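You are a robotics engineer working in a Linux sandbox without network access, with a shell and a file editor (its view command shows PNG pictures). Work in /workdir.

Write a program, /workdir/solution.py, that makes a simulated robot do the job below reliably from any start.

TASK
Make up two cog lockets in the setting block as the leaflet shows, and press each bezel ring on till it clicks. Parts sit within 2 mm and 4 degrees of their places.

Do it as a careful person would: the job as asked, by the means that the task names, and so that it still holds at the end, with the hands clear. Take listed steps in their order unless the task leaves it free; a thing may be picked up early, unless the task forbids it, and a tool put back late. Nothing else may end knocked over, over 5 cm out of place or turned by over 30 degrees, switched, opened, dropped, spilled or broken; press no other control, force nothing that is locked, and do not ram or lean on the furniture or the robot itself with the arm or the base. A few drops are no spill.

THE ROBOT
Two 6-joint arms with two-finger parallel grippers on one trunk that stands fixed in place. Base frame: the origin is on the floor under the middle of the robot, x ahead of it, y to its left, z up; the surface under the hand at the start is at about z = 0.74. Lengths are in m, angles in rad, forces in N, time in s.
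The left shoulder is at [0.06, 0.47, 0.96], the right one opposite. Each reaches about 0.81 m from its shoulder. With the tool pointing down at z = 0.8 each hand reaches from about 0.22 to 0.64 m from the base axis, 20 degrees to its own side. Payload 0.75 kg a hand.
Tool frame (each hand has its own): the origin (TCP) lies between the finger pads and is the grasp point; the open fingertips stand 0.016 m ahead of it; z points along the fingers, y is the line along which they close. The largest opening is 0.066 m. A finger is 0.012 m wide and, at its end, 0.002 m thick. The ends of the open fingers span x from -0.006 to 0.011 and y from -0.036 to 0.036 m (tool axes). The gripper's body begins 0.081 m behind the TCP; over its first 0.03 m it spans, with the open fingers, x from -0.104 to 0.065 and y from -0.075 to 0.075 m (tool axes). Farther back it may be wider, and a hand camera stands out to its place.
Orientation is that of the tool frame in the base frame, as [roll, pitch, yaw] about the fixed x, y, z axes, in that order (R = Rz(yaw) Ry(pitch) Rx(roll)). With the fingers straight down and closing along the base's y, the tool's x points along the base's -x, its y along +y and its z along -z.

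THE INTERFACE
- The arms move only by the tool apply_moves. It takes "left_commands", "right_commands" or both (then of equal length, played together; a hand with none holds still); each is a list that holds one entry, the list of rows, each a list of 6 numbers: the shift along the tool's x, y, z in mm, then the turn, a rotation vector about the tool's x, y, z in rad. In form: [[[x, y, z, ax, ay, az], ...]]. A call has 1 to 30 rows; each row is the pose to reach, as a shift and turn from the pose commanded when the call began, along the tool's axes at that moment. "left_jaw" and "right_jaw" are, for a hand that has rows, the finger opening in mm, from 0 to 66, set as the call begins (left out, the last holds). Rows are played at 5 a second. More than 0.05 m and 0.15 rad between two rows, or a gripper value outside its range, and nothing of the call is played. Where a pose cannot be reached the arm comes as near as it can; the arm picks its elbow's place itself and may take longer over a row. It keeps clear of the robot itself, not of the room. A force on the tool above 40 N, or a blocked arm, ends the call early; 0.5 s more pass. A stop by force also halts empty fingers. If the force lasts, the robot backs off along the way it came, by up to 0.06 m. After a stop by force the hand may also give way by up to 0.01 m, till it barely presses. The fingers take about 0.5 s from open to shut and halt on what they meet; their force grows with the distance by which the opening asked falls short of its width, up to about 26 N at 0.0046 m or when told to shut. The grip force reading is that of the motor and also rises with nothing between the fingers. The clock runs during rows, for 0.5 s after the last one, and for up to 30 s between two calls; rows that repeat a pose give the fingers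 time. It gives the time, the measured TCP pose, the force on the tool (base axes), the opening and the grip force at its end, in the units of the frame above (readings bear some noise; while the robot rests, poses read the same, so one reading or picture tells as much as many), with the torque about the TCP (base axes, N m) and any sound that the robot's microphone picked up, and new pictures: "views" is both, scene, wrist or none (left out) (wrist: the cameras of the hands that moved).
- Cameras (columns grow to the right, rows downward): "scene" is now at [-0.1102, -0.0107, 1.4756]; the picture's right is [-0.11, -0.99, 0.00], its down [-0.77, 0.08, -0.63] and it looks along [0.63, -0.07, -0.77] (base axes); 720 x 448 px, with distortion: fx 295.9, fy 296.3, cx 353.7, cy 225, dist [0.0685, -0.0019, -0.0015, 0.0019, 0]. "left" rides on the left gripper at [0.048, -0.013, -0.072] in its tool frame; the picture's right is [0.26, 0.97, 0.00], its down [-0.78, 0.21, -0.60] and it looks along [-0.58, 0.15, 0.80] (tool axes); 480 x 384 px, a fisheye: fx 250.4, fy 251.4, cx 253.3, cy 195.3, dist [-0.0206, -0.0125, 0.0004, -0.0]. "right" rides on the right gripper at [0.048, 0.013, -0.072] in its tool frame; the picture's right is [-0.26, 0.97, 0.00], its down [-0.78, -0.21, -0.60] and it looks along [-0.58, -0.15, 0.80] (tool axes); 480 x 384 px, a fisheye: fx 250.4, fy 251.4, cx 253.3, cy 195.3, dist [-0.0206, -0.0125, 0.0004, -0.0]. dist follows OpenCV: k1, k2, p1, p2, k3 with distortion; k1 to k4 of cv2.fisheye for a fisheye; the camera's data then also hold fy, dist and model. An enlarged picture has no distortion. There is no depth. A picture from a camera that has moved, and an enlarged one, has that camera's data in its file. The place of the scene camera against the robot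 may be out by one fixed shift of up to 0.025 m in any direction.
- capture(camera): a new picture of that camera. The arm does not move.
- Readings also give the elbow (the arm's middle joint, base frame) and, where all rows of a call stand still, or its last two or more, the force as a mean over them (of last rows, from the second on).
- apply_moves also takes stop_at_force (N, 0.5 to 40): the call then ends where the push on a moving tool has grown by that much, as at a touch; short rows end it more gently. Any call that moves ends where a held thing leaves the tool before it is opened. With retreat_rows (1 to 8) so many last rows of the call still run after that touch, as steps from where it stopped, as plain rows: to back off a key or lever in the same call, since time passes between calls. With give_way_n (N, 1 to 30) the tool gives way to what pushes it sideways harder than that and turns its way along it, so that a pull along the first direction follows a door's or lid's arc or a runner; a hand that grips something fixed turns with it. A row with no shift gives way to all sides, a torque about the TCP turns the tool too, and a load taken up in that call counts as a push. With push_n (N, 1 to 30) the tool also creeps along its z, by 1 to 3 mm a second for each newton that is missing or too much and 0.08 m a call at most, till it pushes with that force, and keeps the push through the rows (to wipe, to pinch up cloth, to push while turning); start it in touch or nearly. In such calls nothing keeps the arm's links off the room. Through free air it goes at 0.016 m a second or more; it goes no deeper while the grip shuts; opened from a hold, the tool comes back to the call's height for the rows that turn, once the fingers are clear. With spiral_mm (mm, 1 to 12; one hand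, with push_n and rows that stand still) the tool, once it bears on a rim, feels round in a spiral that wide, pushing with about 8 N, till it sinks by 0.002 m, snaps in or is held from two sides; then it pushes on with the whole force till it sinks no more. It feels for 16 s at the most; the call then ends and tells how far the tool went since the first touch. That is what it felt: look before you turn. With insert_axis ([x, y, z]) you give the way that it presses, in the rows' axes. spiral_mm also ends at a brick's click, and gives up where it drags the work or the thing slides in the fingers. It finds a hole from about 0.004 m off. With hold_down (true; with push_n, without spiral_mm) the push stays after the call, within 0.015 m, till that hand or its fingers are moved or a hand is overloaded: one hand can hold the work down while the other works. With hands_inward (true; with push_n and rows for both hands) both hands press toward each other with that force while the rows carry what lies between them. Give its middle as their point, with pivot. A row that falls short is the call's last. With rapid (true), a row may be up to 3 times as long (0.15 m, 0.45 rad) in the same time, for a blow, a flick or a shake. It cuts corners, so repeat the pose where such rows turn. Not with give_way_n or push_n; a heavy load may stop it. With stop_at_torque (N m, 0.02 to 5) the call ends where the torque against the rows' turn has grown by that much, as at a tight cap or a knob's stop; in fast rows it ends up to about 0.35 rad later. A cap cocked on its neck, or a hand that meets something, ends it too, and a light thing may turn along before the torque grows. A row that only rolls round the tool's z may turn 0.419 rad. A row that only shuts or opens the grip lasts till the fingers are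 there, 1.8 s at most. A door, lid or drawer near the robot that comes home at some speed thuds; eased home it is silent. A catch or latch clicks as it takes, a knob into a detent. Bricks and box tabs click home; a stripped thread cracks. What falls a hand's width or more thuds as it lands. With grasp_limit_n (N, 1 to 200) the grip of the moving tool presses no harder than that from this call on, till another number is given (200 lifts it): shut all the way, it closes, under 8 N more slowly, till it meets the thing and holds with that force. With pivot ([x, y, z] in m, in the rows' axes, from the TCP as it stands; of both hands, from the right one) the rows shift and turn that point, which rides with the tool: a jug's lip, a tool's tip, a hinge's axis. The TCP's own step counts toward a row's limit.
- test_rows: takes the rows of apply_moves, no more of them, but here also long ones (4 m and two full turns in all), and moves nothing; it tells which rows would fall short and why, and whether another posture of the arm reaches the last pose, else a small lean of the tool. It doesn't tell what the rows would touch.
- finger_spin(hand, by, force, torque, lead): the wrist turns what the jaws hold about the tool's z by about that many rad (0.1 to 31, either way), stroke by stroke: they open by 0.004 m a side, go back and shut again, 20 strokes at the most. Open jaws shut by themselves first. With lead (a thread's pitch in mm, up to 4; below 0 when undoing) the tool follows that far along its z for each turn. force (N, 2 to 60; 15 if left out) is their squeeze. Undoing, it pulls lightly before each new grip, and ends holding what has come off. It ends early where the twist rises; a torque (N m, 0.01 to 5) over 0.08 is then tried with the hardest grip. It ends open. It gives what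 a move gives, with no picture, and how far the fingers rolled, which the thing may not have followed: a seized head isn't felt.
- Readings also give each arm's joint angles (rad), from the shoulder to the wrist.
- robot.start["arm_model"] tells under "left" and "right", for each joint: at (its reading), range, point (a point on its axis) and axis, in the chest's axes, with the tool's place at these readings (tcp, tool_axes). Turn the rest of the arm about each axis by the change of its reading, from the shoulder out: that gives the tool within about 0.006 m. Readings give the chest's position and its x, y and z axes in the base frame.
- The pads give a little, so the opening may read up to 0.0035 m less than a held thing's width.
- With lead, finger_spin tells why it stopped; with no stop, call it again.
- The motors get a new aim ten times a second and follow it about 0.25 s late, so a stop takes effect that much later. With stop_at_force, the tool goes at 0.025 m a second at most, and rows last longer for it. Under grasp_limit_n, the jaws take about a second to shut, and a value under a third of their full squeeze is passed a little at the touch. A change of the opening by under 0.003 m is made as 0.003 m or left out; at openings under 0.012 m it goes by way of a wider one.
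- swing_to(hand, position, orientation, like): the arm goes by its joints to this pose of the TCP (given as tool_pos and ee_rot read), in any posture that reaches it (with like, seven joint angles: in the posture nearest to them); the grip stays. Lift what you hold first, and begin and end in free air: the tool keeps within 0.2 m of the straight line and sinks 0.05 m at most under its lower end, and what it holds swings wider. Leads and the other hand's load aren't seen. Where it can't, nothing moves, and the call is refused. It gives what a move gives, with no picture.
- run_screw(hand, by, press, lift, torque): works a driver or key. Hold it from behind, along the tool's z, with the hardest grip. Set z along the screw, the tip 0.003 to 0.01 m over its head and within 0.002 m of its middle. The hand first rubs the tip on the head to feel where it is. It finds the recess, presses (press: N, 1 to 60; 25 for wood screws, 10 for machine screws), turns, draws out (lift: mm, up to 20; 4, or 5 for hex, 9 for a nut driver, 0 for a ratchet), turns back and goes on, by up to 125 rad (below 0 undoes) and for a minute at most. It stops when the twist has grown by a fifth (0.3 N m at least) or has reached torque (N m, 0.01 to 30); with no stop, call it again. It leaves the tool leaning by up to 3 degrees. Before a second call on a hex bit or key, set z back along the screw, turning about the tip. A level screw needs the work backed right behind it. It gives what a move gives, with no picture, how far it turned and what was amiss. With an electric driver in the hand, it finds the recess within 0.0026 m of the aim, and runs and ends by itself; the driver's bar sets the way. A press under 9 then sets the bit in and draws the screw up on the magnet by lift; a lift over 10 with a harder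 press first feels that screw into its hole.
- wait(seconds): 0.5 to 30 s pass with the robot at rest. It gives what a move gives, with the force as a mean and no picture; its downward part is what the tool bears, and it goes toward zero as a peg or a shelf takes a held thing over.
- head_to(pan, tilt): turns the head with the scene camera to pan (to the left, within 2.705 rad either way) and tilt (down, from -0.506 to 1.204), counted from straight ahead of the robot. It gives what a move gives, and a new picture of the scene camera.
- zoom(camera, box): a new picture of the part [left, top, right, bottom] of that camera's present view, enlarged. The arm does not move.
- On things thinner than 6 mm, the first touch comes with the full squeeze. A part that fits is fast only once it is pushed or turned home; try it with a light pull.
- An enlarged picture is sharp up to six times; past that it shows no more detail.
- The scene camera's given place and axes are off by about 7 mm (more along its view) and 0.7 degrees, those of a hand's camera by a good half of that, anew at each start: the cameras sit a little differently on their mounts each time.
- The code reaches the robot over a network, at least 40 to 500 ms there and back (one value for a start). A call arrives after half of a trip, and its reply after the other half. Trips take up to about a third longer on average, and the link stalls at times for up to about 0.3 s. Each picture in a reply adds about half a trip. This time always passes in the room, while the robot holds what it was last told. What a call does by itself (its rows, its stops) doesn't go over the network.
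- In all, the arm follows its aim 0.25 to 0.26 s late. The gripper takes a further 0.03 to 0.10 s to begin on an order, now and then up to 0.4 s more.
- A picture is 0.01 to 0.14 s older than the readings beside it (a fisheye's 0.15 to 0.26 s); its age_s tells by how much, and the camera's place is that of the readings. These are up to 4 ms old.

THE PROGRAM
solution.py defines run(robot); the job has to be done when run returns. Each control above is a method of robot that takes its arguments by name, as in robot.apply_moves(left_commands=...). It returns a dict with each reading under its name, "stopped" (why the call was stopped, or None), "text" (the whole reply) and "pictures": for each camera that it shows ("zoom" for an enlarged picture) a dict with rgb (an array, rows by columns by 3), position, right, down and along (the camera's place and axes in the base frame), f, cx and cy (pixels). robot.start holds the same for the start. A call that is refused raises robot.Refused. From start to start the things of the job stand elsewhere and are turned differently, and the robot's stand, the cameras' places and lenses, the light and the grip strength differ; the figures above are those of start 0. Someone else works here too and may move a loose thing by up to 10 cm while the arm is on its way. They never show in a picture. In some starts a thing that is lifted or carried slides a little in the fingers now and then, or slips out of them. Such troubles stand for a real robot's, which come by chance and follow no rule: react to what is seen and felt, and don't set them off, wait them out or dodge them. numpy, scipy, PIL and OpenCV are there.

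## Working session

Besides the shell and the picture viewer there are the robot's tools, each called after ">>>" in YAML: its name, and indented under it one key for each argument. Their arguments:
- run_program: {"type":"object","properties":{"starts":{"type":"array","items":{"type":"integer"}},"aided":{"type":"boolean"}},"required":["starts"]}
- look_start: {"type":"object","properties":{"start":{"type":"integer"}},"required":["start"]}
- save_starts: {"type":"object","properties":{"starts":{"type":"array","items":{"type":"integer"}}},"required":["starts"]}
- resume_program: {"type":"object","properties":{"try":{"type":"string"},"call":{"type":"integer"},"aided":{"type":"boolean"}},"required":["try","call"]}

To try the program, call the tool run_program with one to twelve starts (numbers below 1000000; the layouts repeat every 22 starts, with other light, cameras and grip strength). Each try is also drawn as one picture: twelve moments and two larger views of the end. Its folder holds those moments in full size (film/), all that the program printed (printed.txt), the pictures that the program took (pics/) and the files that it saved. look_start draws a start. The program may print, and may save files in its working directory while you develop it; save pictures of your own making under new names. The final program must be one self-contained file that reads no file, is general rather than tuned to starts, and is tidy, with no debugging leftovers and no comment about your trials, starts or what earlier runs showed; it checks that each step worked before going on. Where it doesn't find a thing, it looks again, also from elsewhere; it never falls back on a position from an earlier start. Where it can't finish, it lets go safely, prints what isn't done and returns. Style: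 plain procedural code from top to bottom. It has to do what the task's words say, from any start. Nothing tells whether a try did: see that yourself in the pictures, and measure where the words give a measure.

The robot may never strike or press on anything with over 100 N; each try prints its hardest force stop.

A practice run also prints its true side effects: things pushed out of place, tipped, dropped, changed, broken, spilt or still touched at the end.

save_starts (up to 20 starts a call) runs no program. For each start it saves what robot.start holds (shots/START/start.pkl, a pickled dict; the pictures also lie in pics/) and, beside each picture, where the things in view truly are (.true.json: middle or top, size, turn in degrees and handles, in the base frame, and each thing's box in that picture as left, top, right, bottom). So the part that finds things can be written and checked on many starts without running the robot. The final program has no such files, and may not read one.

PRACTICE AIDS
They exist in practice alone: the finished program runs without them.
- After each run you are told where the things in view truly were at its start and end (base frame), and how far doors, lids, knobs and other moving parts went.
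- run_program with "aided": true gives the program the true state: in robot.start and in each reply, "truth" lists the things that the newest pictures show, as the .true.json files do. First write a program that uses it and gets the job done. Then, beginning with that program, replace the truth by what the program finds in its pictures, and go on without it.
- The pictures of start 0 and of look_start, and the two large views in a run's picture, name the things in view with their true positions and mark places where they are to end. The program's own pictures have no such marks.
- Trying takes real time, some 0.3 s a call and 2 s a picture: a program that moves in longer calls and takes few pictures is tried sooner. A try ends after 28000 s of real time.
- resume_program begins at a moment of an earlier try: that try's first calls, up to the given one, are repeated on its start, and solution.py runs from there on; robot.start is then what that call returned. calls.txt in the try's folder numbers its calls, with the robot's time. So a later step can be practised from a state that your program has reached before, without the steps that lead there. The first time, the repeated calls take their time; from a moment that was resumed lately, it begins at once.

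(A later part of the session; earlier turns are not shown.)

View /tmp/m1.png

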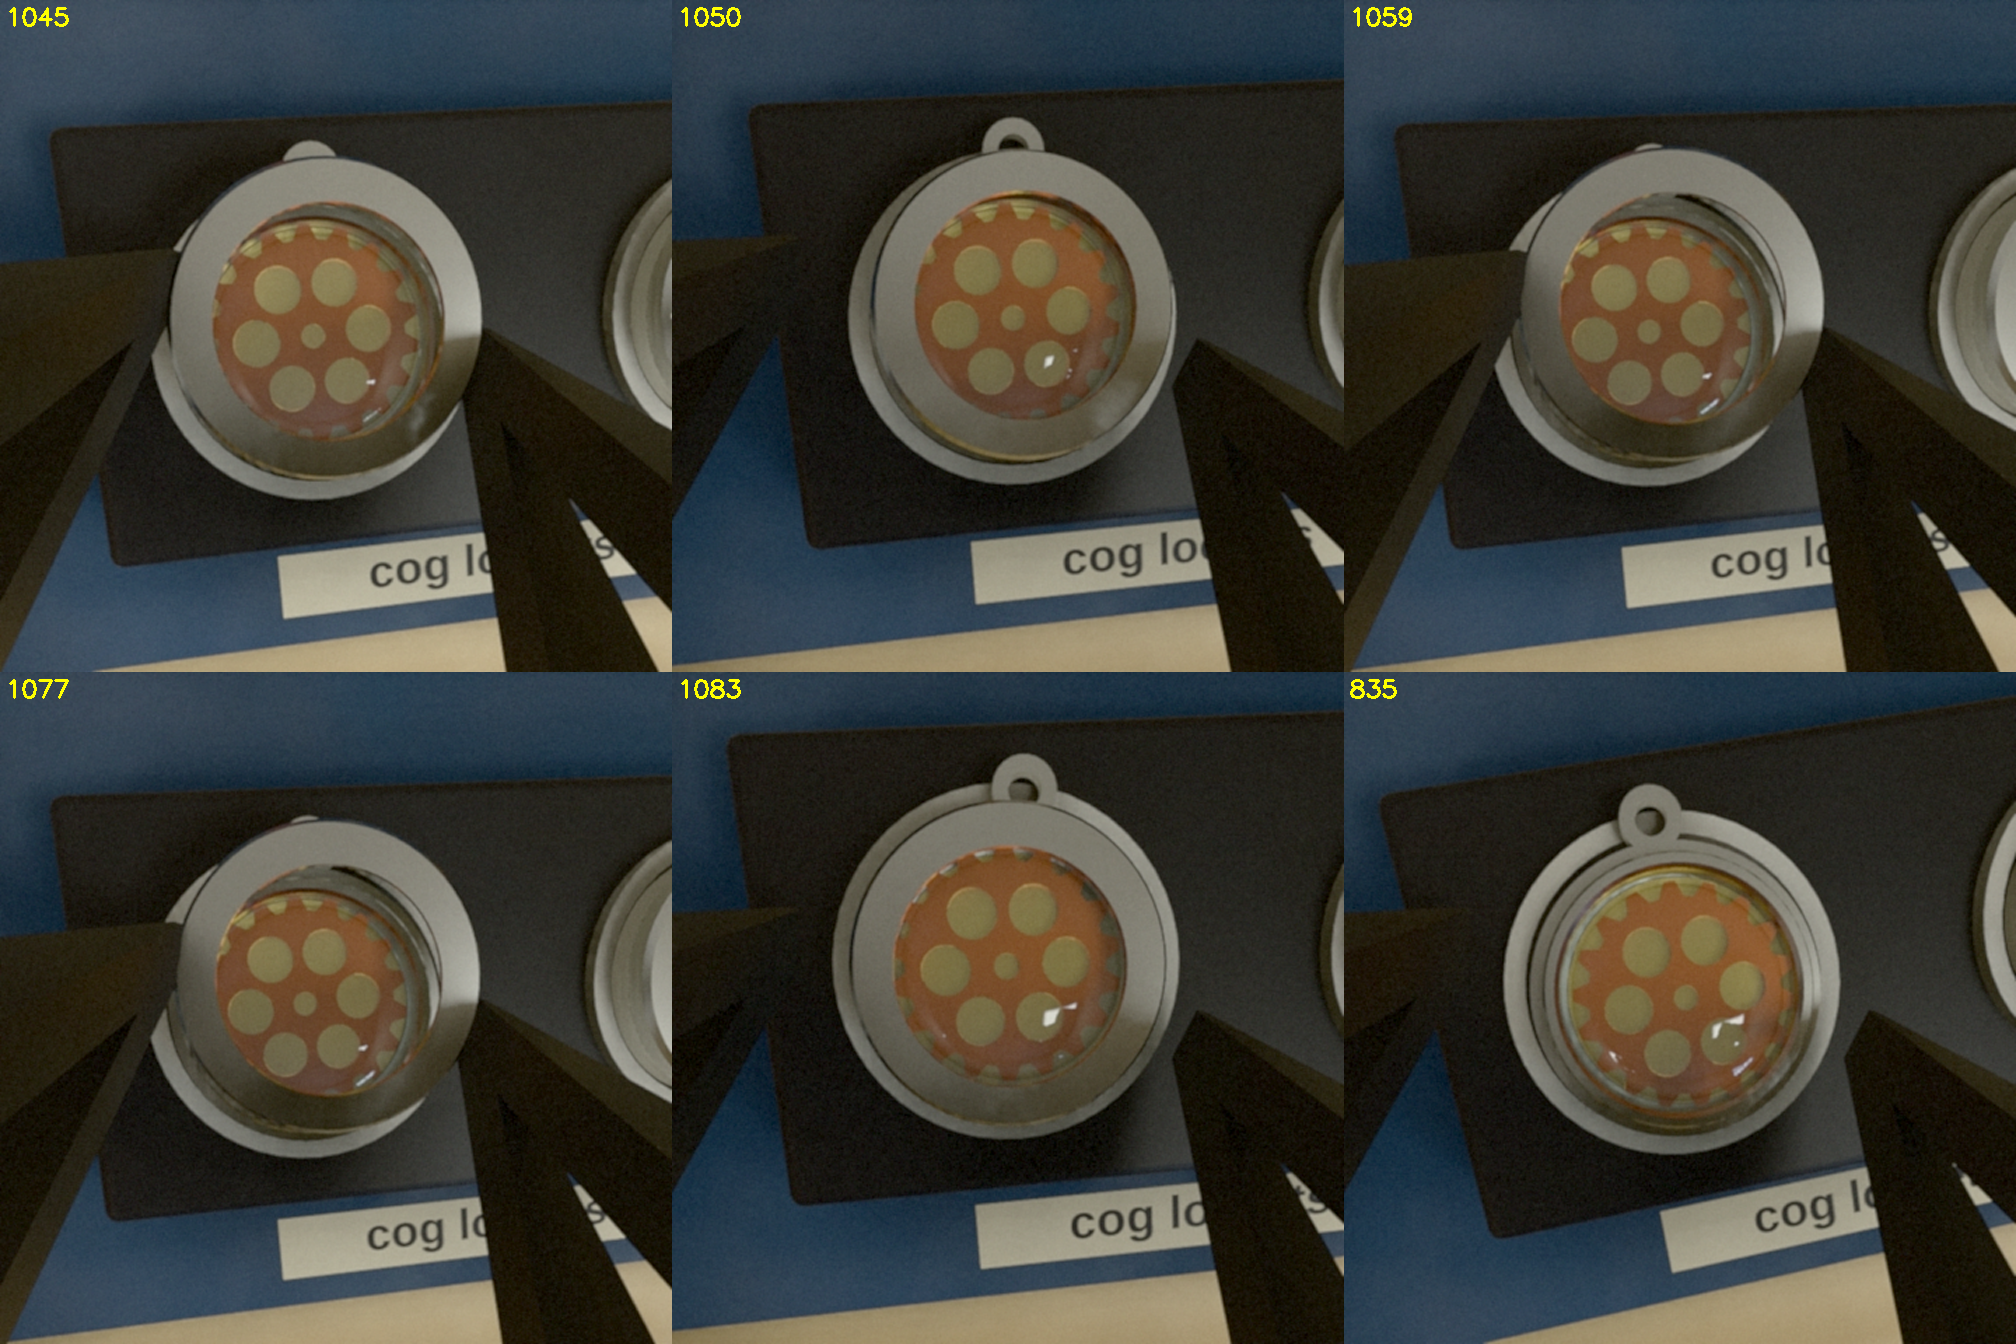

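View /tmp/m2.png

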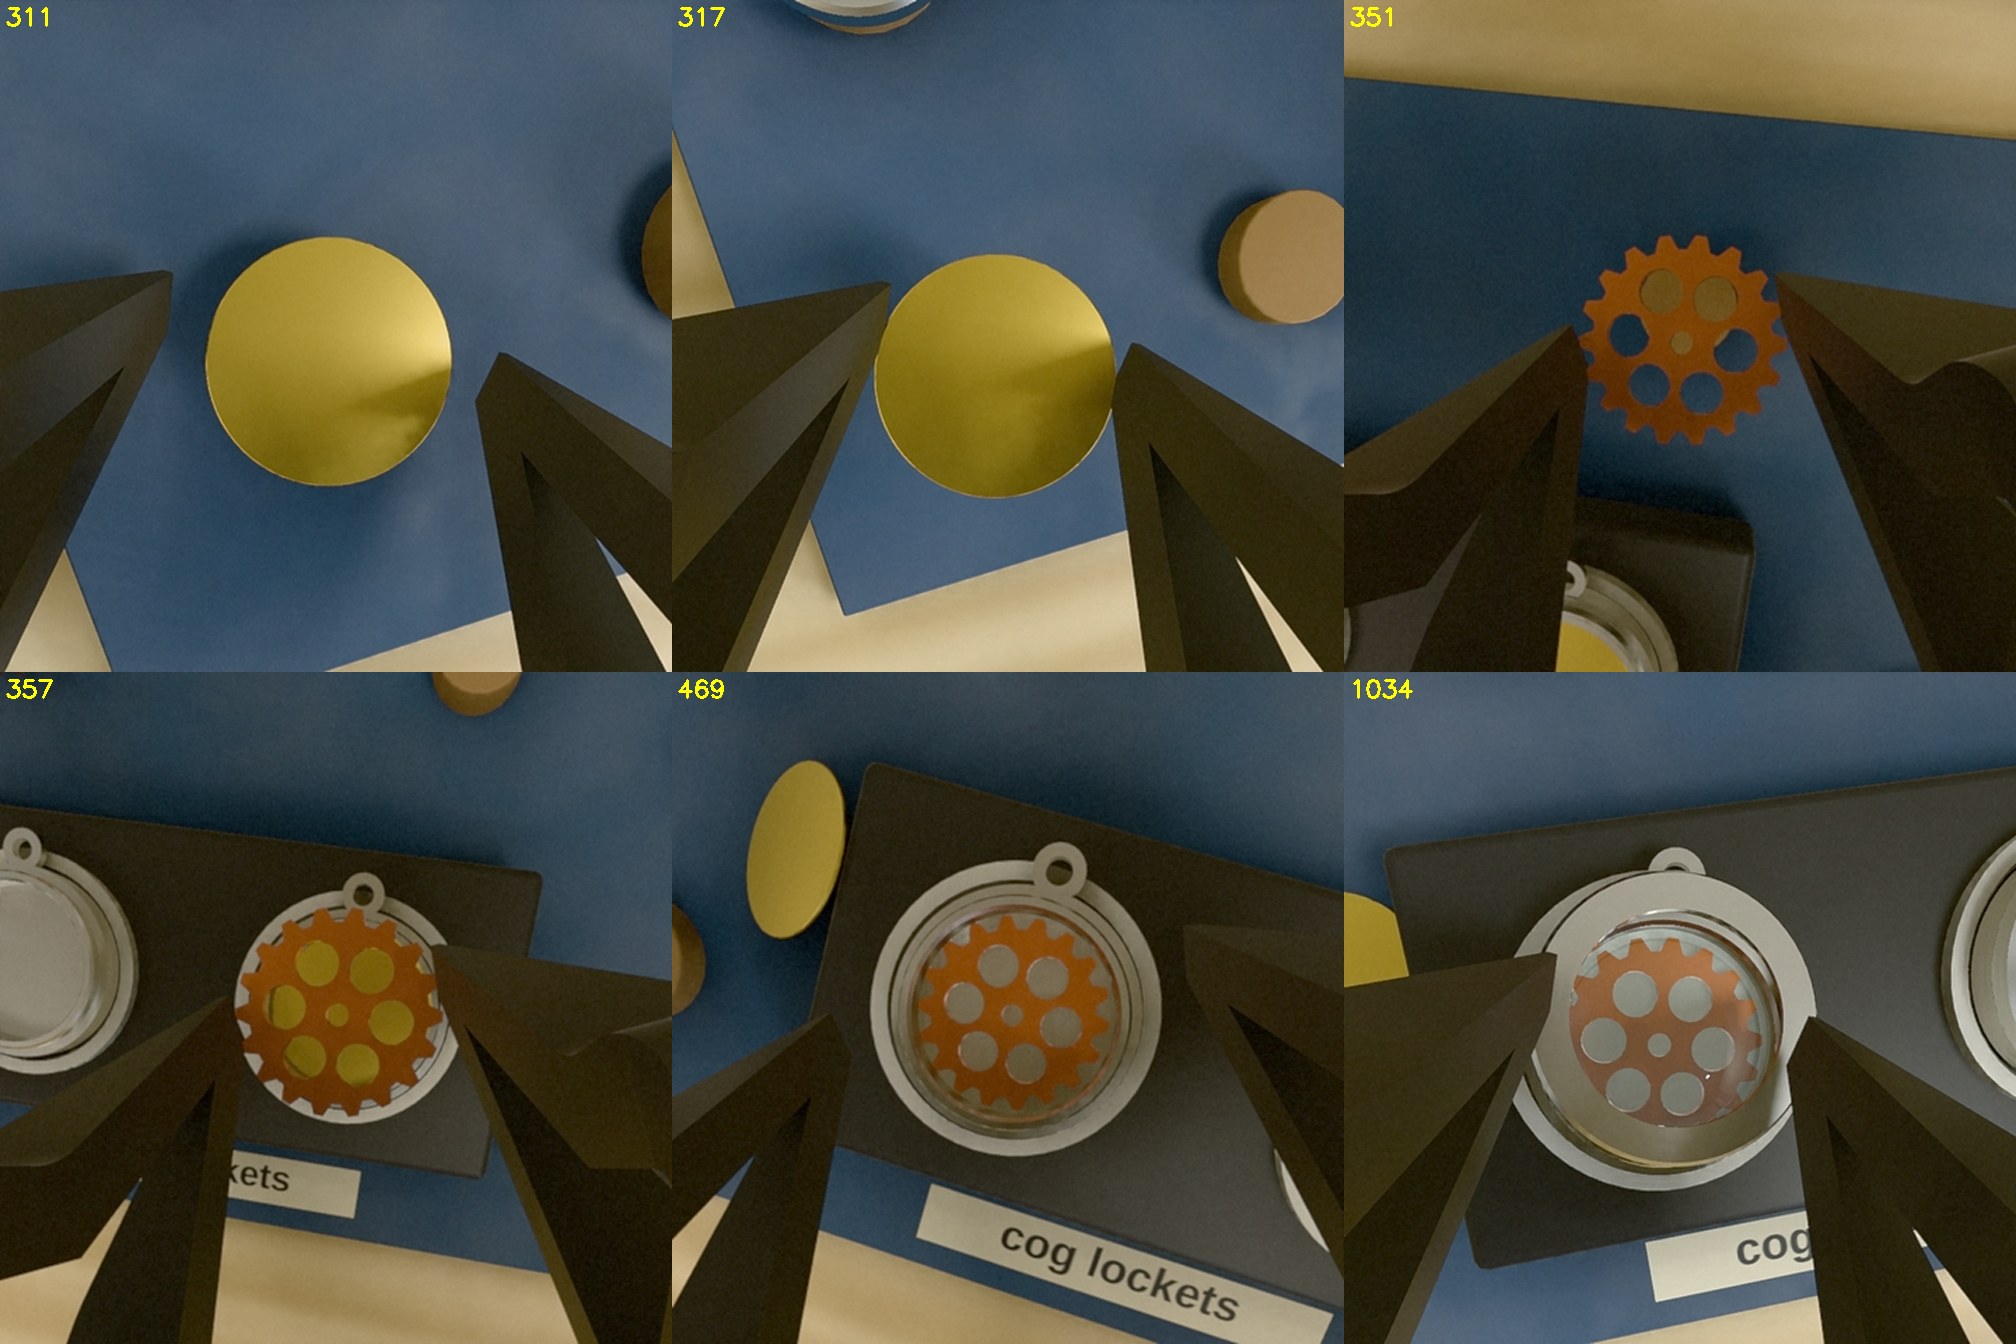

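```bash
cd /workdir && cat src/a_base.py src/b_vision.py
```

```text
"""Makes up two cog lockets in the setting block with two arms and their hand cameras.

The board frame has its origin on the table under the middle of the setting block, x away from
the robot, y to the left and z up. Lengths are in m and angles in rad.
"""
import cv2
import numpy as np
from scipy.ndimage import gaussian_filter1d
from scipy.spatial.transform import Rotation

MM = 0.001
UP = np.array([0.0, 0.0, 1.0])
TABLE_HEIGHT = 0.74

# The tops of the job board and the setting block: near edge, far edge, half length and height.
BOARD = MM * np.array([-74.3, 144.4, 279.3, 9])
BLOCK = MM * np.array([-41.7, 41.7, 89.8, 29.3])
POCKET = MM * np.array([0, 45, 31])    # the middle of the left pocket's floor
RING_RADIUS, RING_TOP = 30.6 * MM, 4 * MM    # the white ring round a pocket

# The parts, in the leaflet's order: where the left one's underside lies on its stand, the radius
# of the stand, the radius and height of the part's edge, how far over the fingers' corners its
# underside is to be held, how high it lies over the block in the end, and the turn after which it
# looks the same again.
PARTS = {
    'case': dict(stand=(-15, 145, 19), post=15, radius=25.6, edge=7.4, grip=-2.5, seat=0, period=360),
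    'disc': dict(stand=(-15, 225, 21), post=11.8, radius=20, edge=1, grip=2.2, seat=4.5, period=0),
    'cog': dict(stand=(97, 65, 21), post=11.8, radius=19.2, edge=2, grip=1.8, seat=5.5, period=60),
    'lens': dict(stand=(80, 145, 21), post=11.8, radius=19.9, edge=3, grip=1.0, seat=7.5, period=0),
    'bezel': dict(stand=(80, 228, 21), post=23, radius=25.5, edge=4.4, grip=-0.8, seat=7.4, period=0),
}
PARTS = {kind: {key: np.radians(value) if key == 'period' else MM * np.array(value) for key, value in part.items()}
         for kind, part in PARTS.items()}
NECK_TOP, NECK_LINE = 11.5 * MM, 22.8 * MM    # the case's neck, and the dark line round its top
BAIL = np.array([29.3, 0, 7.4]) * MM

# The lowest corner of a leaning finger, and the other end of its tip (tool frame, y left out).
CORNER = np.array([-0.8 * MM, 0.0, 16 * MM])
TIP_END = np.array([8.7 * MM, 0.0, 16 * MM])

# What rises outward across an edge, as weights of the logarithms of red, green and blue.
TO_BLUE = np.array([-0.5, 0.0, 0.5])
TO_LIGHT = np.array([0.17, 0.17, 0.17])
TO_RED = np.array([1.0, -1.0, 0.0])

JOINTS = [0, 1, 3, 4, 5, 6]
STIFFNESS = np.array([200, 200, 210, 30, 95, 10])    # of the joints, in N m for each rad
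ZOOM_BOX = [135, 70, 375, 262]
DESCENT = MM * np.array([18, 10, 5, 3, 2, 1.5, 1, 0.5, 0])    # the rows of a descent, as heights


class Trouble(Exception):
    """A step that could not be done."""


# ---------------------------------------------------------------- poses

def turn(vector):
    return cv2.Rodrigues(np.asarray(vector, float))[0]


def turn_vector(rotation):
    return Rotation.from_matrix(rotation).as_rotvec()


def pose(rotation, position):
    result = np.eye(4)
    result[:3, :3], result[:3, 3] = rotation, position
    return result


def shift(vector):
    return pose(np.eye(3), vector)


def inverse(frame):
    return pose(frame[:3, :3].T, -frame[:3, :3].T @ frame[:3, 3])


def apply(frame, points):
    return np.asarray(points) @ frame[:3, :3].T + frame[:3, 3]


def level(position, yaw):
    return pose(turn(yaw * UP), position)


def yaw_of(frame):
    return np.arctan2(frame[1, 0], frame[0, 0])


def motion(twist, pivot):
    rotation = turn(twist[3:])
    return pose(rotation, pivot - rotation @ pivot + twist[:3])


# ---------------------------------------------------------------- pictures

def camera_pose(picture):
    axes = np.column_stack([picture['right'], picture['down'], picture['along']])
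    left, _, right = np.linalg.svd(axes)
    return pose(left @ right, picture['position'])


def project(picture, points):
    """Pixels of points given in the camera's frame."""
    x, y, z = np.atleast_2d(points).T
    if picture.get('model') == 'fisheye':
        radius = np.hypot(x, y) + 1e-12
        angle = np.arctan2(radius, z)
        scale = angle * np.polyval([*picture['dist'][::-1], 1], angle ** 2) / radius
        x, y = x * scale, y * scale
    else:
        x, y = x / np.maximum(z, 1e-3), y / np.maximum(z, 1e-3)
        if 'dist' in picture:
            k1, k2, p1, p2, k3 = picture['dist']
            r2 = x * x + y * y
            scale = np.polyval([k3, k2, k1, 1], r2)
            x, y = (x * scale + 2 * p1 * x * y + p2 * (r2 + 2 * x * x),
                    y * scale + 2 * p2 * x * y + p1 * (r2 + 2 * y * y))
    return np.column_stack([picture['f'] * x + picture['cx'],
                            picture.get('fy', picture['f']) * y + picture['cy']])


def sample(image, pixels):
    pixels = pixels.astype(np.float32)
    return cv2.remap(image.astype(np.float32), pixels[..., 0], pixels[..., 1], cv2.INTER_LINEAR)


def tone(rgb, weights):
    return (np.log(rgb + 15.0) * weights).sum(-1)


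def top_view(picture, camera, centre, half, step):
    """The picture as seen from above on the level of centre; rows run along x, columns along y."""
    x, y = (np.arange(-round(h / step), round(h / step) + 1) * step for h in half)
    grid = np.stack(np.meshgrid(x, y, [0.0], indexing='ij'), -1)[:, :, 0] + centre
    pixels = project(picture, apply(inverse(camera), grid.reshape(-1, 3)))
    return sample(picture['rgb'], pixels.reshape(len(x), len(y), 2)), grid


# An outline is an array with a row for each edge point: its place, its direction (anticlockwise
# from above) and what rises outward across it.

def line(start, end, rise, count=40):
    start, end = np.array(start, float), np.array(end, float)
    along = (end - start) / np.linalg.norm(end - start)
    return np.column_stack([np.linspace(start, end, count + 2)[1:-1], np.tile([*along, *rise], (count, 1))])


def circle(centre, radius, rise, count=90):
    angle = np.arange(count) * 2 * np.pi / count
    out = np.column_stack([np.cos(angle), np.sin(angle), 0 * angle])
    return np.column_stack([centre + radius * out, np.cross(UP, out), np.tile(rise, (count, 1))])


def rectangle(size, rise):
    near, far, half, height = size
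    corners = np.array([(near, -half, height), (far, -half, height), (far, half, height), (near, half, height)])
    return np.vstack([line(a, b, rise, int(np.linalg.norm(b - a) / (2.5 * MM)))
                      for a, b in zip(corners, np.roll(corners, -1, 0))])


def far_side(outline, eye):
    """The part of a top face's outline whose wall is turned away from the eye."""
    return outline[((eye - outline[:, :3]) * np.cross(outline[:, 3:6], UP)).sum(1) < 0]


def moved(frame, outline):
    return np.column_stack([apply(frame, outline[:, :3]), outline[:, 3:6] @ frame[:3, :3].T, outline[:, 6:]])


def find_edges(picture, pixels, normals, rises, reach):
    """How far along its normal each edge lies in the picture, and whether it is there at all."""
    steps = np.arange(-reach - 3, reach + 3.1, 0.5)
    rgb = sample(picture['rgb'], pixels[:, None] + steps[:, None] * normals[:, None])
    blur = 2 * np.clip(reach / 7, 0.9, 3)
    profile = tone(rgb, rises[:, None])
    slope = gaussian_filter1d(profile, blur, axis=1, order=1) * blur
    score = slope
    if reach <= 4:
        score = np.linalg.norm(gaussian_filter1d(rgb, blur, axis=1, order=1), axis=2) * (slope > 0)
    best = (score * (1 - 0.4 * (steps / reach) ** 2))[:, 6:-6].argmax(1) + 6
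    rows = np.arange(len(best))
    before, peak, after = (score[rows, best + k] for k in (-1, 0, 1))
    fine = np.clip(0.5 * (before - after) / np.minimum(before - 2 * peak + after, -1e-9), -1, 1)
    return steps[best] + 0.5 * fine, (slope[rows, best] > 0.015) & (np.abs(steps[best]) < reach)


def fit_outlines(view, bodies, reaches):
    """The motions that lay outlines on a view's edges, and the share of each that then fits.

    A body is an outline, a pivot, and how far it is likely to shift and to turn about the pivot on
    each axis. Further bodies ride on the first.
    """
    picture, to_camera = view['picture'], inverse(view['camera'])
    height, width = view['hidden'].shape
    outlines, pivots, slack = zip(*bodies)
    owner = np.repeat(range(len(bodies)), [len(outline) for outline in outlines])
    twist = np.zeros(6 * len(bodies))

    def motions(twist):
        first, *others = map(motion, twist.reshape(-1, 6) * slack, pivots)
        return [first] + [first @ other for other in others]

    def placed(twist):
        return np.vstack([moved(to_camera @ change, outline) for change, outline in zip(motions(twist), outlines)])

    def misses(twist):
        return (project(picture, placed(twist)[seen, :3]) * normals).sum(1) - goals

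    for reach in reaches:
        now = placed(twist)
        pixels = project(picture, now[:, :3])
        seen = (now[:, 2] > 0.02) & (pixels > 6).all(1) & (pixels < [width - 7, height - 7]).all(1)
        seen[seen] = ~view['hidden'][pixels[seen, 1].astype(int), pixels[seen, 0].astype(int)]
        if seen.sum() < 20:
            return motions(0 * twist), [0.0] * len(bodies)
        now, pixels = now[seen], pixels[seen]
        along = project(picture, now[:, :3] + 1e-4 * now[:, 3:6]) - pixels
        normals = along[:, ::-1] * [-1, 1] / np.linalg.norm(along, axis=1)[:, None]
        offsets, found = find_edges(picture, pixels, normals, now[:, 6:], reach)
        goals, scale = (pixels * normals).sum(1) + offsets, max(0.4, reach / 5)
        slopes = np.column_stack([(misses(twist + 1e-3 * unit) + offsets) / 1e-3 for unit in np.eye(len(twist))])
        for _ in range(6):
            miss = misses(twist)
            weights = found / (1 + (miss / scale) ** 2) / (4 * scale) ** 2
            twist -= np.linalg.solve(slopes.T @ (slopes * weights[:, None]) + np.eye(len(twist)),
                                     slopes.T @ (weights * miss) + twist)
    fits = found & (np.abs(misses(twist)) < 1.2)
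    return motions(twist), [fits[owner[seen] == k].sum() / max(40, np.sum(owner[seen] == k)) for k in range(len(bodies))]


def finger_outline(opening):
    """The edges by which the fingertips stand out in the hand camera's picture (tool frame)."""
    edges = []
    for side in (1, -1):
        across = np.array([0, side * opening / 2, 0])
        corner, end = CORNER + across, TIP_END + across
        back = end + [0, side * 3.2 * MM, 0]
        for a, b in ((corner + 18 * MM * np.array([-0.36, side * 0.10, -1]), corner), (corner, end),
                     (back, back + 12 * MM * np.array([0.215, side * 0.40, -1]))):
            edges.append(line(*(a, b)[::-side], TO_LIGHT, 20))
    return np.vstack(edges)


def finger_mask(picture, mount, opening):
    """The pixels of a hand camera's picture that the fingers or the lens's rim may cover."""
    mask = np.zeros(picture['rgb'].shape[:2], np.uint8)
    hull = MM * np.array([(11, -1, 17), (-2, -1, 17), (11, 5, 17), (-2, 5, 17),
                          (-30, 3, -55), (22, 0, -55), (28, 36, -55), (-30, 45, -55)])
    for side in (1, -1):
        points = (hull + [0, opening / 2, 0]) * [1, side, 1]
        pixels = np.clip(project(picture, apply(inverse(mount), points)), -5000, 5000)
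        cv2.fillConvexPoly(mask, cv2.convexHull(pixels.astype(np.int32)), 1)
    if picture.get('model') == 'fisheye':
        rows, columns = np.indices(mask.shape)
        mask[np.hypot(columns - picture['cx'], rows - picture['cy']) > 0.98 * picture['f']] = 1
    return cv2.dilate(mask, np.ones((7, 7), np.uint8)) > 0


def stand_place(kind, side):
    return PARTS[kind]['stand'] * [1, side, 1]


def pocket_place(side):
    return POCKET * [1, side, 1]


def hole(centre, radius, rise, count=30):
    return circle(centre, radius, rise, count) * [1, 1, 1, -1, -1, -1, 1, 1, 1]


def ring_outline():
    """The outer edge of a pocket's white ring, about the middle of the pocket's floor."""
    return circle(RING_TOP * UP, RING_RADIUS, -TO_LIGHT, 120)


def block_outline():
    rings = [moved(shift(pocket_place(side)), ring_outline()) for side in (1, -1)]
    return np.vstack(rings + [rectangle(BLOCK, TO_BLUE + TO_LIGHT)])


def part_outline(kind):
    """A part's outline from above, about the middle of its underside."""
    top = PARTS[kind]['edge'] * UP
    rim = circle(top, PARTS[kind]['radius'], TO_BLUE, 120)
    if kind == 'case':
        loop = circle(BAIL, 5.3 * MM, TO_BLUE, 40)
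        return np.vstack([rim[6:-5], loop[loop[:, 0] > 27 * MM], hole(BAIL, 2.7 * MM, TO_BLUE)])
    if kind == 'cog':
        tooth = MM * np.array([(16.45, -2.07, 2), (19.15, -1.23, 2), (19.15, 1.23, 2), (16.45, 2.07, 2)])
        tooth = np.vstack([line(a, b, -TO_RED, 3) for a, b in zip(tooth, tooth[1:])])
        window = hole(top + [0, 10 * MM, 0], 3.9 * MM, -TO_RED)
        return np.vstack([moved(level(0, np.radians(20 * k - 2)), tooth) for k in range(18)]
                         + [moved(level(0, np.radians(60 * k)), window) for k in range(6)])
    return rim


def board_outline(taken, eye):
    """All that stands out on the board, where taken names the parts that have left their stands."""
    edges = [rectangle(BOARD, -TO_BLUE)]
    for side in (1, -1):
        for kind, part in PARTS.items():
            place = stand_place(kind, side)
            if (kind, side) in taken or kind == 'lens':
                edges.append(far_side(circle(place, part['post'], TO_BLUE, 40), eye))
            elif kind != 'cog':
                edges.append(far_side(circle(place + part['edge'] * UP, part['radius'], TO_BLUE, 60), eye))
    return np.vstack(edges)


def shade_map(view, rise, centre, half, step):
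    """A tone of the picture as seen from above, where it is in sight, and the places of the pixels."""
    picture = view['picture']
    rgb, grid = top_view(picture, view['camera'], centre, (half, half), step)
    clear, _ = top_view(dict(picture, rgb=~view['hidden']), view['camera'], centre, (half, half), step)
    return tone(rgb, rise), cv2.erode(np.uint8(clear > 0.99), np.ones((5, 5))), grid


def search(view, outline, near, reach, yaws, step):
    """The level pose, within reach of a place, at which an outline lies best on the picture's edges."""
    size = int(np.hypot(*outline[:, :2].T).max() / step) + 1
    height = outline[:, 2].mean() * UP
    shade, clear, grid = shade_map(view, outline[0, 6:], near + height, reach + size * step, step)
    slopes = np.array(np.gradient(cv2.GaussianBlur(shade, (0, 0), 1.2)))
    slopes *= clear / (np.hypot(*slopes) + 0.02)
    beyond = np.linalg.norm(grid - near - height, axis=2) > reach
    best, found = -1.0, None
    for yaw in yaws:
        turned = moved(level(0, yaw), outline)
        kernel = np.zeros((2 * size + 1, 2 * size + 1, 3))
        np.add.at(kernel, tuple(np.round(turned[:, :2].T / step).astype(int) + size), np.cross(turned[:, 3:6], UP))
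        score = sum(cv2.filter2D(slopes[k], -1, kernel[..., k]) for k in (0, 1)) / len(outline) - beyond
        if score.max() > best:
            best, found = score.max(), level(grid.reshape(-1, 3)[score.argmax()] - height, yaw)
    return found, best


def find_neck(view, near, reach):
    """The middle of a case's underside, by the dark line round its neck, and how clear that is."""
    step, height = 0.1 * MM, (NECK_TOP - 0.2 * MM) * UP
    light, clear, grid = shade_map(view, TO_LIGHT, near + height, NECK_LINE + reach + 2 * MM, step)
    dark = np.clip((cv2.GaussianBlur(light, (0, 0), 4) - cv2.GaussianBlur(light, (0, 0), 1.2)) / 0.015, -1, 1) * clear
    radii = np.hypot(*np.indices((481, 481)) - 240) * step
    rings = [np.exp(-((radii - NECK_LINE - more * MM) / (0.12 * MM)) ** 2) for more in (-0.2, 0, 0.2)]
    score = np.max([cv2.filter2D(dark, -1, ring / ring.sum()) for ring in rings], 0)
    score -= np.linalg.norm(grid - near - height, axis=2) > reach
    return grid.reshape(-1, 3)[score.argmax()] - height, score.max()


def find_board(picture, camera):
    """The board frame in the frame in which the camera's pose is given, or None."""
    step = 4 * MM
    rgb, grid = top_view(picture, camera, np.array([0.5, 0, TABLE_HEIGHT + BOARD[3]]), (0.5, 0.9), step)
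    navy = (tone(rgb, TO_BLUE) > 0.1) & (rgb[..., 2] > 1.15 * rgb[..., 1])
    wood = tone(rgb, TO_BLUE) < -0.15
    x, y = np.meshgrid(*[np.arange(-85, 86) * step] * 2, indexing='ij')
    best, frame = 0.5, None
    for yaw in np.radians(np.arange(-40, 41, 2)):
        ahead, aside = x * np.cos(yaw) + y * np.sin(yaw), y * np.cos(yaw) - x * np.sin(yaw)
        beyond = np.maximum(np.maximum(BOARD[0] - ahead, ahead - BOARD[1]), np.abs(aside) - BOARD[2])
        inside, around = beyond < 0, (beyond > 0) & (beyond < 25 * MM)
        score = np.minimum(cv2.filter2D(navy * 1.0, -1, inside / inside.sum()) + 0.2,
                           cv2.filter2D(wood * 1.0, -1, around / around.sum()))
        if score.max() > best:
            best = score.max()
            frame = pose(turn(yaw * UP), grid.reshape(-1, 3)[score.argmax()] - BOARD[3] * UP)
    return frame
```

```bash
cd /workdir && cat src/c_arm.py src/d_look.py
```

```text
# ---------------------------------------------------------------- arms
# A hand's frame lies midway between the lowest corners of its leaning fingers; it is level, with
# x the way the fingers lean and y the line along which they close.

def tool_in_hand(lean):
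    rotation = turn([0, -lean, 0]) @ np.diag([1.0, -1.0, -1.0])
    return pose(rotation, -rotation @ CORNER)


def read_tool(reply, name):
    return pose(Rotation.from_euler('xyz', reply[name + '_ee_rot']).as_matrix(), reply[name + '_tool_pos'])


def forward(arm, angles):
    """The tool's pose at these joint angles, and its Jacobian."""
    frame, axes, points = arm['chest'], [], []
    for axis, point, change in zip(arm['axes'], arm['points'], angles - arm['zero']):
        axes.append(frame[:3, :3] @ axis)
        points.append(apply(frame, point))
        frame = frame @ motion(np.r_[0, 0, 0, axis * change], point)
    frame = frame @ arm['tool']
    return frame, np.hstack([np.cross(axes, frame[:3, 3] - points), axes]).T


def joint_angles(arm, tool, angles):
    """The joint angles, near those given, that put the tool at this pose."""
    for _ in range(100):
        frame, jacobian = forward(arm, angles)
        error = np.r_[tool[:3, 3] - frame[:3, 3], turn_vector(tool[:3, :3] @ frame[:3, :3].T)]
        if np.abs(error).max() < 1e-6:
            return angles
        step = np.linalg.solve(jacobian.T @ jacobian + 1e-7 * np.eye(6), jacobian.T @ error)
        angles = angles + step * min(1, 0.3 / np.abs(step).max())
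    raise Trouble(f"the {arm['name']} arm cannot reach its goal")


def read_angles(arm, reply):
    name = arm['name']
    return joint_angles(arm, read_tool(reply, name), np.array(reply[name + '_joint angles'])[JOINTS])


def make_arm(robot, name):
    start = robot.start
    model = start['arm_model'][name]
    axes = np.array(model['axis'])[JOINTS]
    left, _, right = np.linalg.svd(np.array(model['tool_axes']).T)
    arm = dict(robot=robot, name=name, side=1 if name == 'left' else -1, reply=start,
               chest=pose(np.array(start['chest axes']).T, start['chest position']),
               axes=axes / np.linalg.norm(axes, axis=1)[:, None], points=np.array(model['point'])[JOINTS],
               zero=np.array(model['at'])[JOINTS], tool=pose(left @ right, model['tcp']),
               fingers=np.eye(4), lag=np.zeros(6), lean=0.15)
    arm['shoulder'] = apply(arm['chest'], arm['points'][1])
    arm['command'] = read_angles(arm, start)
    arm['mount'] = inverse(read_tool(start, name)) @ camera_pose(start['pictures'][name])
    return arm


def opening(arm):
    return arm['reply'][arm['name'] + '_grip_width']


def hand_in_tool(arm):
    return arm['fingers'] @ inverse(tool_in_hand(arm['lean']))


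def hand_now(arm):
    return arm['to_board'] @ read_tool(arm['reply'], arm['name']) @ hand_in_tool(arm)


def camera_now(arm):
    return arm['to_board'] @ read_tool(arm['reply'], arm['name']) @ arm['mount']


def bearing(arm, place):
    """The direction from the arm's shoulder to a place on the board, and the distance."""
    x, y, _ = place - apply(arm['board'], arm['shoulder'])
    return np.arctan2(y, x), np.hypot(x, y)


def angles_for(arm, hand):
    """The joint angles for a hand's pose on the board, with the camera on the far side."""
    tool = inverse(arm['to_board']) @ hand @ inverse(hand_in_tool(arm))
    x, y, _ = tool[:3, 3] - arm['shoulder']
    return joint_angles(arm, tool, np.array([-arm['side'] * np.arctan2(y, x), 0.9, 1.2, 0, 0.9, -2.8]))


def play(arm, path, jaw=None, **options):
    """Commands the arm through these joint angles, a row for each."""
    name = arm['name']
    if jaw is not None:
        options[name + '_jaw'] = float(np.clip(jaw / MM, 0, 66))
    for first in range(0, len(path), 24):
        piece, origin = path[first:first + 24], inverse(forward(arm, arm['command'])[0])
        steps = [origin @ forward(arm, angles)[0] for angles in piece]
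        rows = [np.r_[step[:3, 3] / MM, turn_vector(step[:3, :3])].tolist() for step in steps]
        arm['reply'] = arm['robot'].apply_moves(**{name + '_commands': [rows]}, **options)
        arm['command'] = piece[-1]
        if arm['reply']['stopped']:
            arm['command'] = read_angles(arm, arm['reply'])
            return False
    return True


def ramp(arm, start, end, step=25 * MM):
    """Joint angles from start to end in rows short enough."""
    a, b = forward(arm, start)[0], forward(arm, end)[0]
    count = int(np.ceil(max(1, np.linalg.norm(a[:3, 3] - b[:3, 3]) / step, np.abs(end - start).sum() / 0.14)))
    return list(np.linspace(start, end, count + 1)[1:])


def travel(arm, *hands, jaw=None):
    """Moves the hand through these poses, without care for the last millimetres."""
    path = [arm['command']]
    for hand in hands:
        path += ramp(arm, path[-1], angles_for(arm, hand))
    if not play(arm, path[1:], jaw):
        raise Trouble(f"the {arm['name']} arm was stopped: {arm['reply']['stopped']}")


def descend(arm, hand):
    """Lifts the hand a little and lowers it onto a pose, so that the joints lag alike each time."""
    low = angles_for(arm, hand)
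    up = (angles_for(arm, shift(MM * UP) @ hand) - low) / MM
    path = [low + arm['lag'] + height * up for height in DESCENT]
    if not play(arm, ramp(arm, arm['command'], path[0]) + path):
        raise Trouble(f"the {arm['name']} arm was stopped: {arm['reply']['stopped']}")
    return hand[:3, 3] - hand_now(arm)[:3, 3]


def hand_jacobian(arm, angles):
    tool, jacobian = forward(arm, angles)
    lever = tool[:3, :3] @ hand_in_tool(arm)[:3, 3]
    axes = arm['to_board'][:3, :3]
    return np.vstack([axes @ (jacobian[:3] + np.cross(jacobian[3:].T, lever).T), axes @ jacobian[3:]])


def settle(arm, hand, across, along, tries=25):
    """Descends onto a pose in free air, learning the joints' lag, until the hand reads as there.

    The waist sticks when it is to turn very little, so the other joints make up for it.
    """
    goal = angles_for(arm, hand)
    jacobian = hand_jacobian(arm, goal) * np.array([1, 1, 1, 0.02, 0.02, 0.02])[:, None]
    for attempt in range(tries):
        miss = descend(arm, hand)
        note('   settle', arm, -miss / MM, arm['lag'] * 1000)
        change = np.linalg.lstsq(jacobian[:, 1:], jacobian @ (goal - read_angles(arm, arm['reply'])), rcond=None)[0]
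        arm['lag'][1:] += change * (0.9 if np.linalg.norm(miss) > 3 * MM else 0.4)
        if np.hypot(*miss[:2]) < across and abs(miss[2]) < along:
            return True
    return False


def set_jaw(arm, jaw, rows=2, ease=0.0, **options):
    """Moves the fingers; ease takes that much of the downward pull off the shoulder and elbow."""
    up = np.linalg.solve(hand_jacobian(arm, arm['command']), [0, 0, 1, 0, 0, 0])
    play(arm, [arm['command'] + ease * up * [0, 1, 1, 0, 0, 0]] * rows, jaw, **options)


# ---------------------------------------------------------------- looking

def take_view(arm, picture):
    """A hand camera's picture with the camera's and the hand's pose and the pixels that are hidden."""
    hidden = finger_mask(picture, inverse(arm['fingers']) @ arm['mount'], opening(arm))
    return dict(picture=picture, camera=camera_now(arm), hand=hand_now(arm), hidden=hidden)


def close_up(arm):
    """An enlarged view of what lies between the fingers."""
    view = take_view(arm, arm['robot'].zoom(camera=arm['name'], box=ZOOM_BOX)['pictures']['zoom'])
    note('close_up', arm, view=view)
    return view


def behind(view, kind, held):
    """The same view with the pixels of a held part hidden as well."""
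    rim = circle(PARTS[kind]['edge'] * UP, PARTS[kind]['radius'] + 0.8 * MM, TO_BLUE)[:, :3]
    pixels = project(view['picture'], apply(inverse(view['camera']) @ view['hand'] @ held, rim))
    return dict(view, hidden=cv2.fillConvexPoly(np.uint8(view['hidden']), pixels.astype(np.int32), 1) > 0)


def locate(view, outline, guess, depth=2 * MM, reaches=(10, 6, 4, 3)):
    """The pose of a level thing that lies near a guess, and the share of its outline that fits."""
    slack = [3 * MM, 3 * MM, depth, 0, 0, 0.05]
    (change,), (share,) = fit_outlines(view, [(moved(guess, outline), guess[:3, 3], slack)], reaches)
    note('  locate', None, round(share, 2), (change @ guess)[:3, 3] / MM, round(np.degrees(yaw_of(change @ guess)), 1), outline=moved(change @ guess, outline))
    return change @ guess, share


def fit_board(view, job, offset):
    """How far off a view's camera is, how the block stands, and the shares of both that fit."""
    eye = apply(offset, view['camera'][:3, 3])
    board = board_outline(job['taken'], eye), apply(offset @ view['camera'], [0, 0, 0.11]), [0.01] * 3 + [0.05] * 3
    block = far_side(moved(job['block'], block_outline()), eye), job['block'][:3, 3], [6 * MM, 6 * MM, 0, 0, 0, 0.05]
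    changes, shares = fit_outlines(dict(view, camera=offset @ view['camera']), [board, block], (30, 30, 20, 12, 6, 4, 3))
    return shares, inverse(changes[0]) @ offset, inverse(changes[0]) @ changes[1] @ job['block']


def look(arm, job, kind=None, held=None, spread=0.0):
    """Finds from a wide view where the hand truly is over the board, and where the block stands."""
    view = take_view(arm, arm['robot'].capture(camera=arm['name'])['pictures'][arm['name']])
    if kind:
        view = behind(view, kind, held)
    steps = np.arange(-round(spread / 0.02), round(spread / 0.02) + 1) * 0.02
    shares, error, block = max((fit_board(view, job, shift((x, y, 0))) for x in steps for y in steps), key=lambda fit: fit[0])
    note('look', arm, np.array(shares), (error @ view['hand'] - view['hand'])[:3, 3] / MM, np.degrees(turn_vector(error[:3, :3])), 'block', block[:2, 3] / MM, round(np.degrees(yaw_of(block)), 1), view=dict(view), error=error, taken=set(job['taken']), block=job['block'])
    if shares[0] < 0.4:
        raise Trouble('the board was not recognised')
    arm['to_board'] = error @ arm['to_board']
    if shares[1] > 0.7:
        job['block'] = block
    return dict(view, camera=camera_now(arm), hand=hand_now(arm))


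def find_fingers(arm):
    """Measures where the fingers are against the hand's camera, over the bare table."""
    place = np.array([-0.135, arm['side'] * 0.26, 0.12])
    hand = level(place, bearing(arm, place)[0] + arm['side'] * 0.25)
    travel(arm, shift(0.08 * UP) @ hand, hand, jaw=45 * MM)
    picture = arm['robot'].zoom(camera=arm['name'], box=ZOOM_BOX)['pictures']['zoom']
    view = dict(picture=picture, camera=arm['mount'], hidden=np.zeros(picture['rgb'].shape[:2], bool))
    fingers = finger_outline(opening(arm)), CORNER, [6 * MM] * 3 + [0.01] * 3
    (arm['fingers'],), (share,) = fit_outlines(view, [fingers], (45, 45, 30, 20, 10, 6, 4, 3))
    note('fingers', arm, share, (apply(arm['fingers'], CORNER) - CORNER) / MM)
    if share < 0.8:
        raise Trouble('the fingers were not recognised')
```

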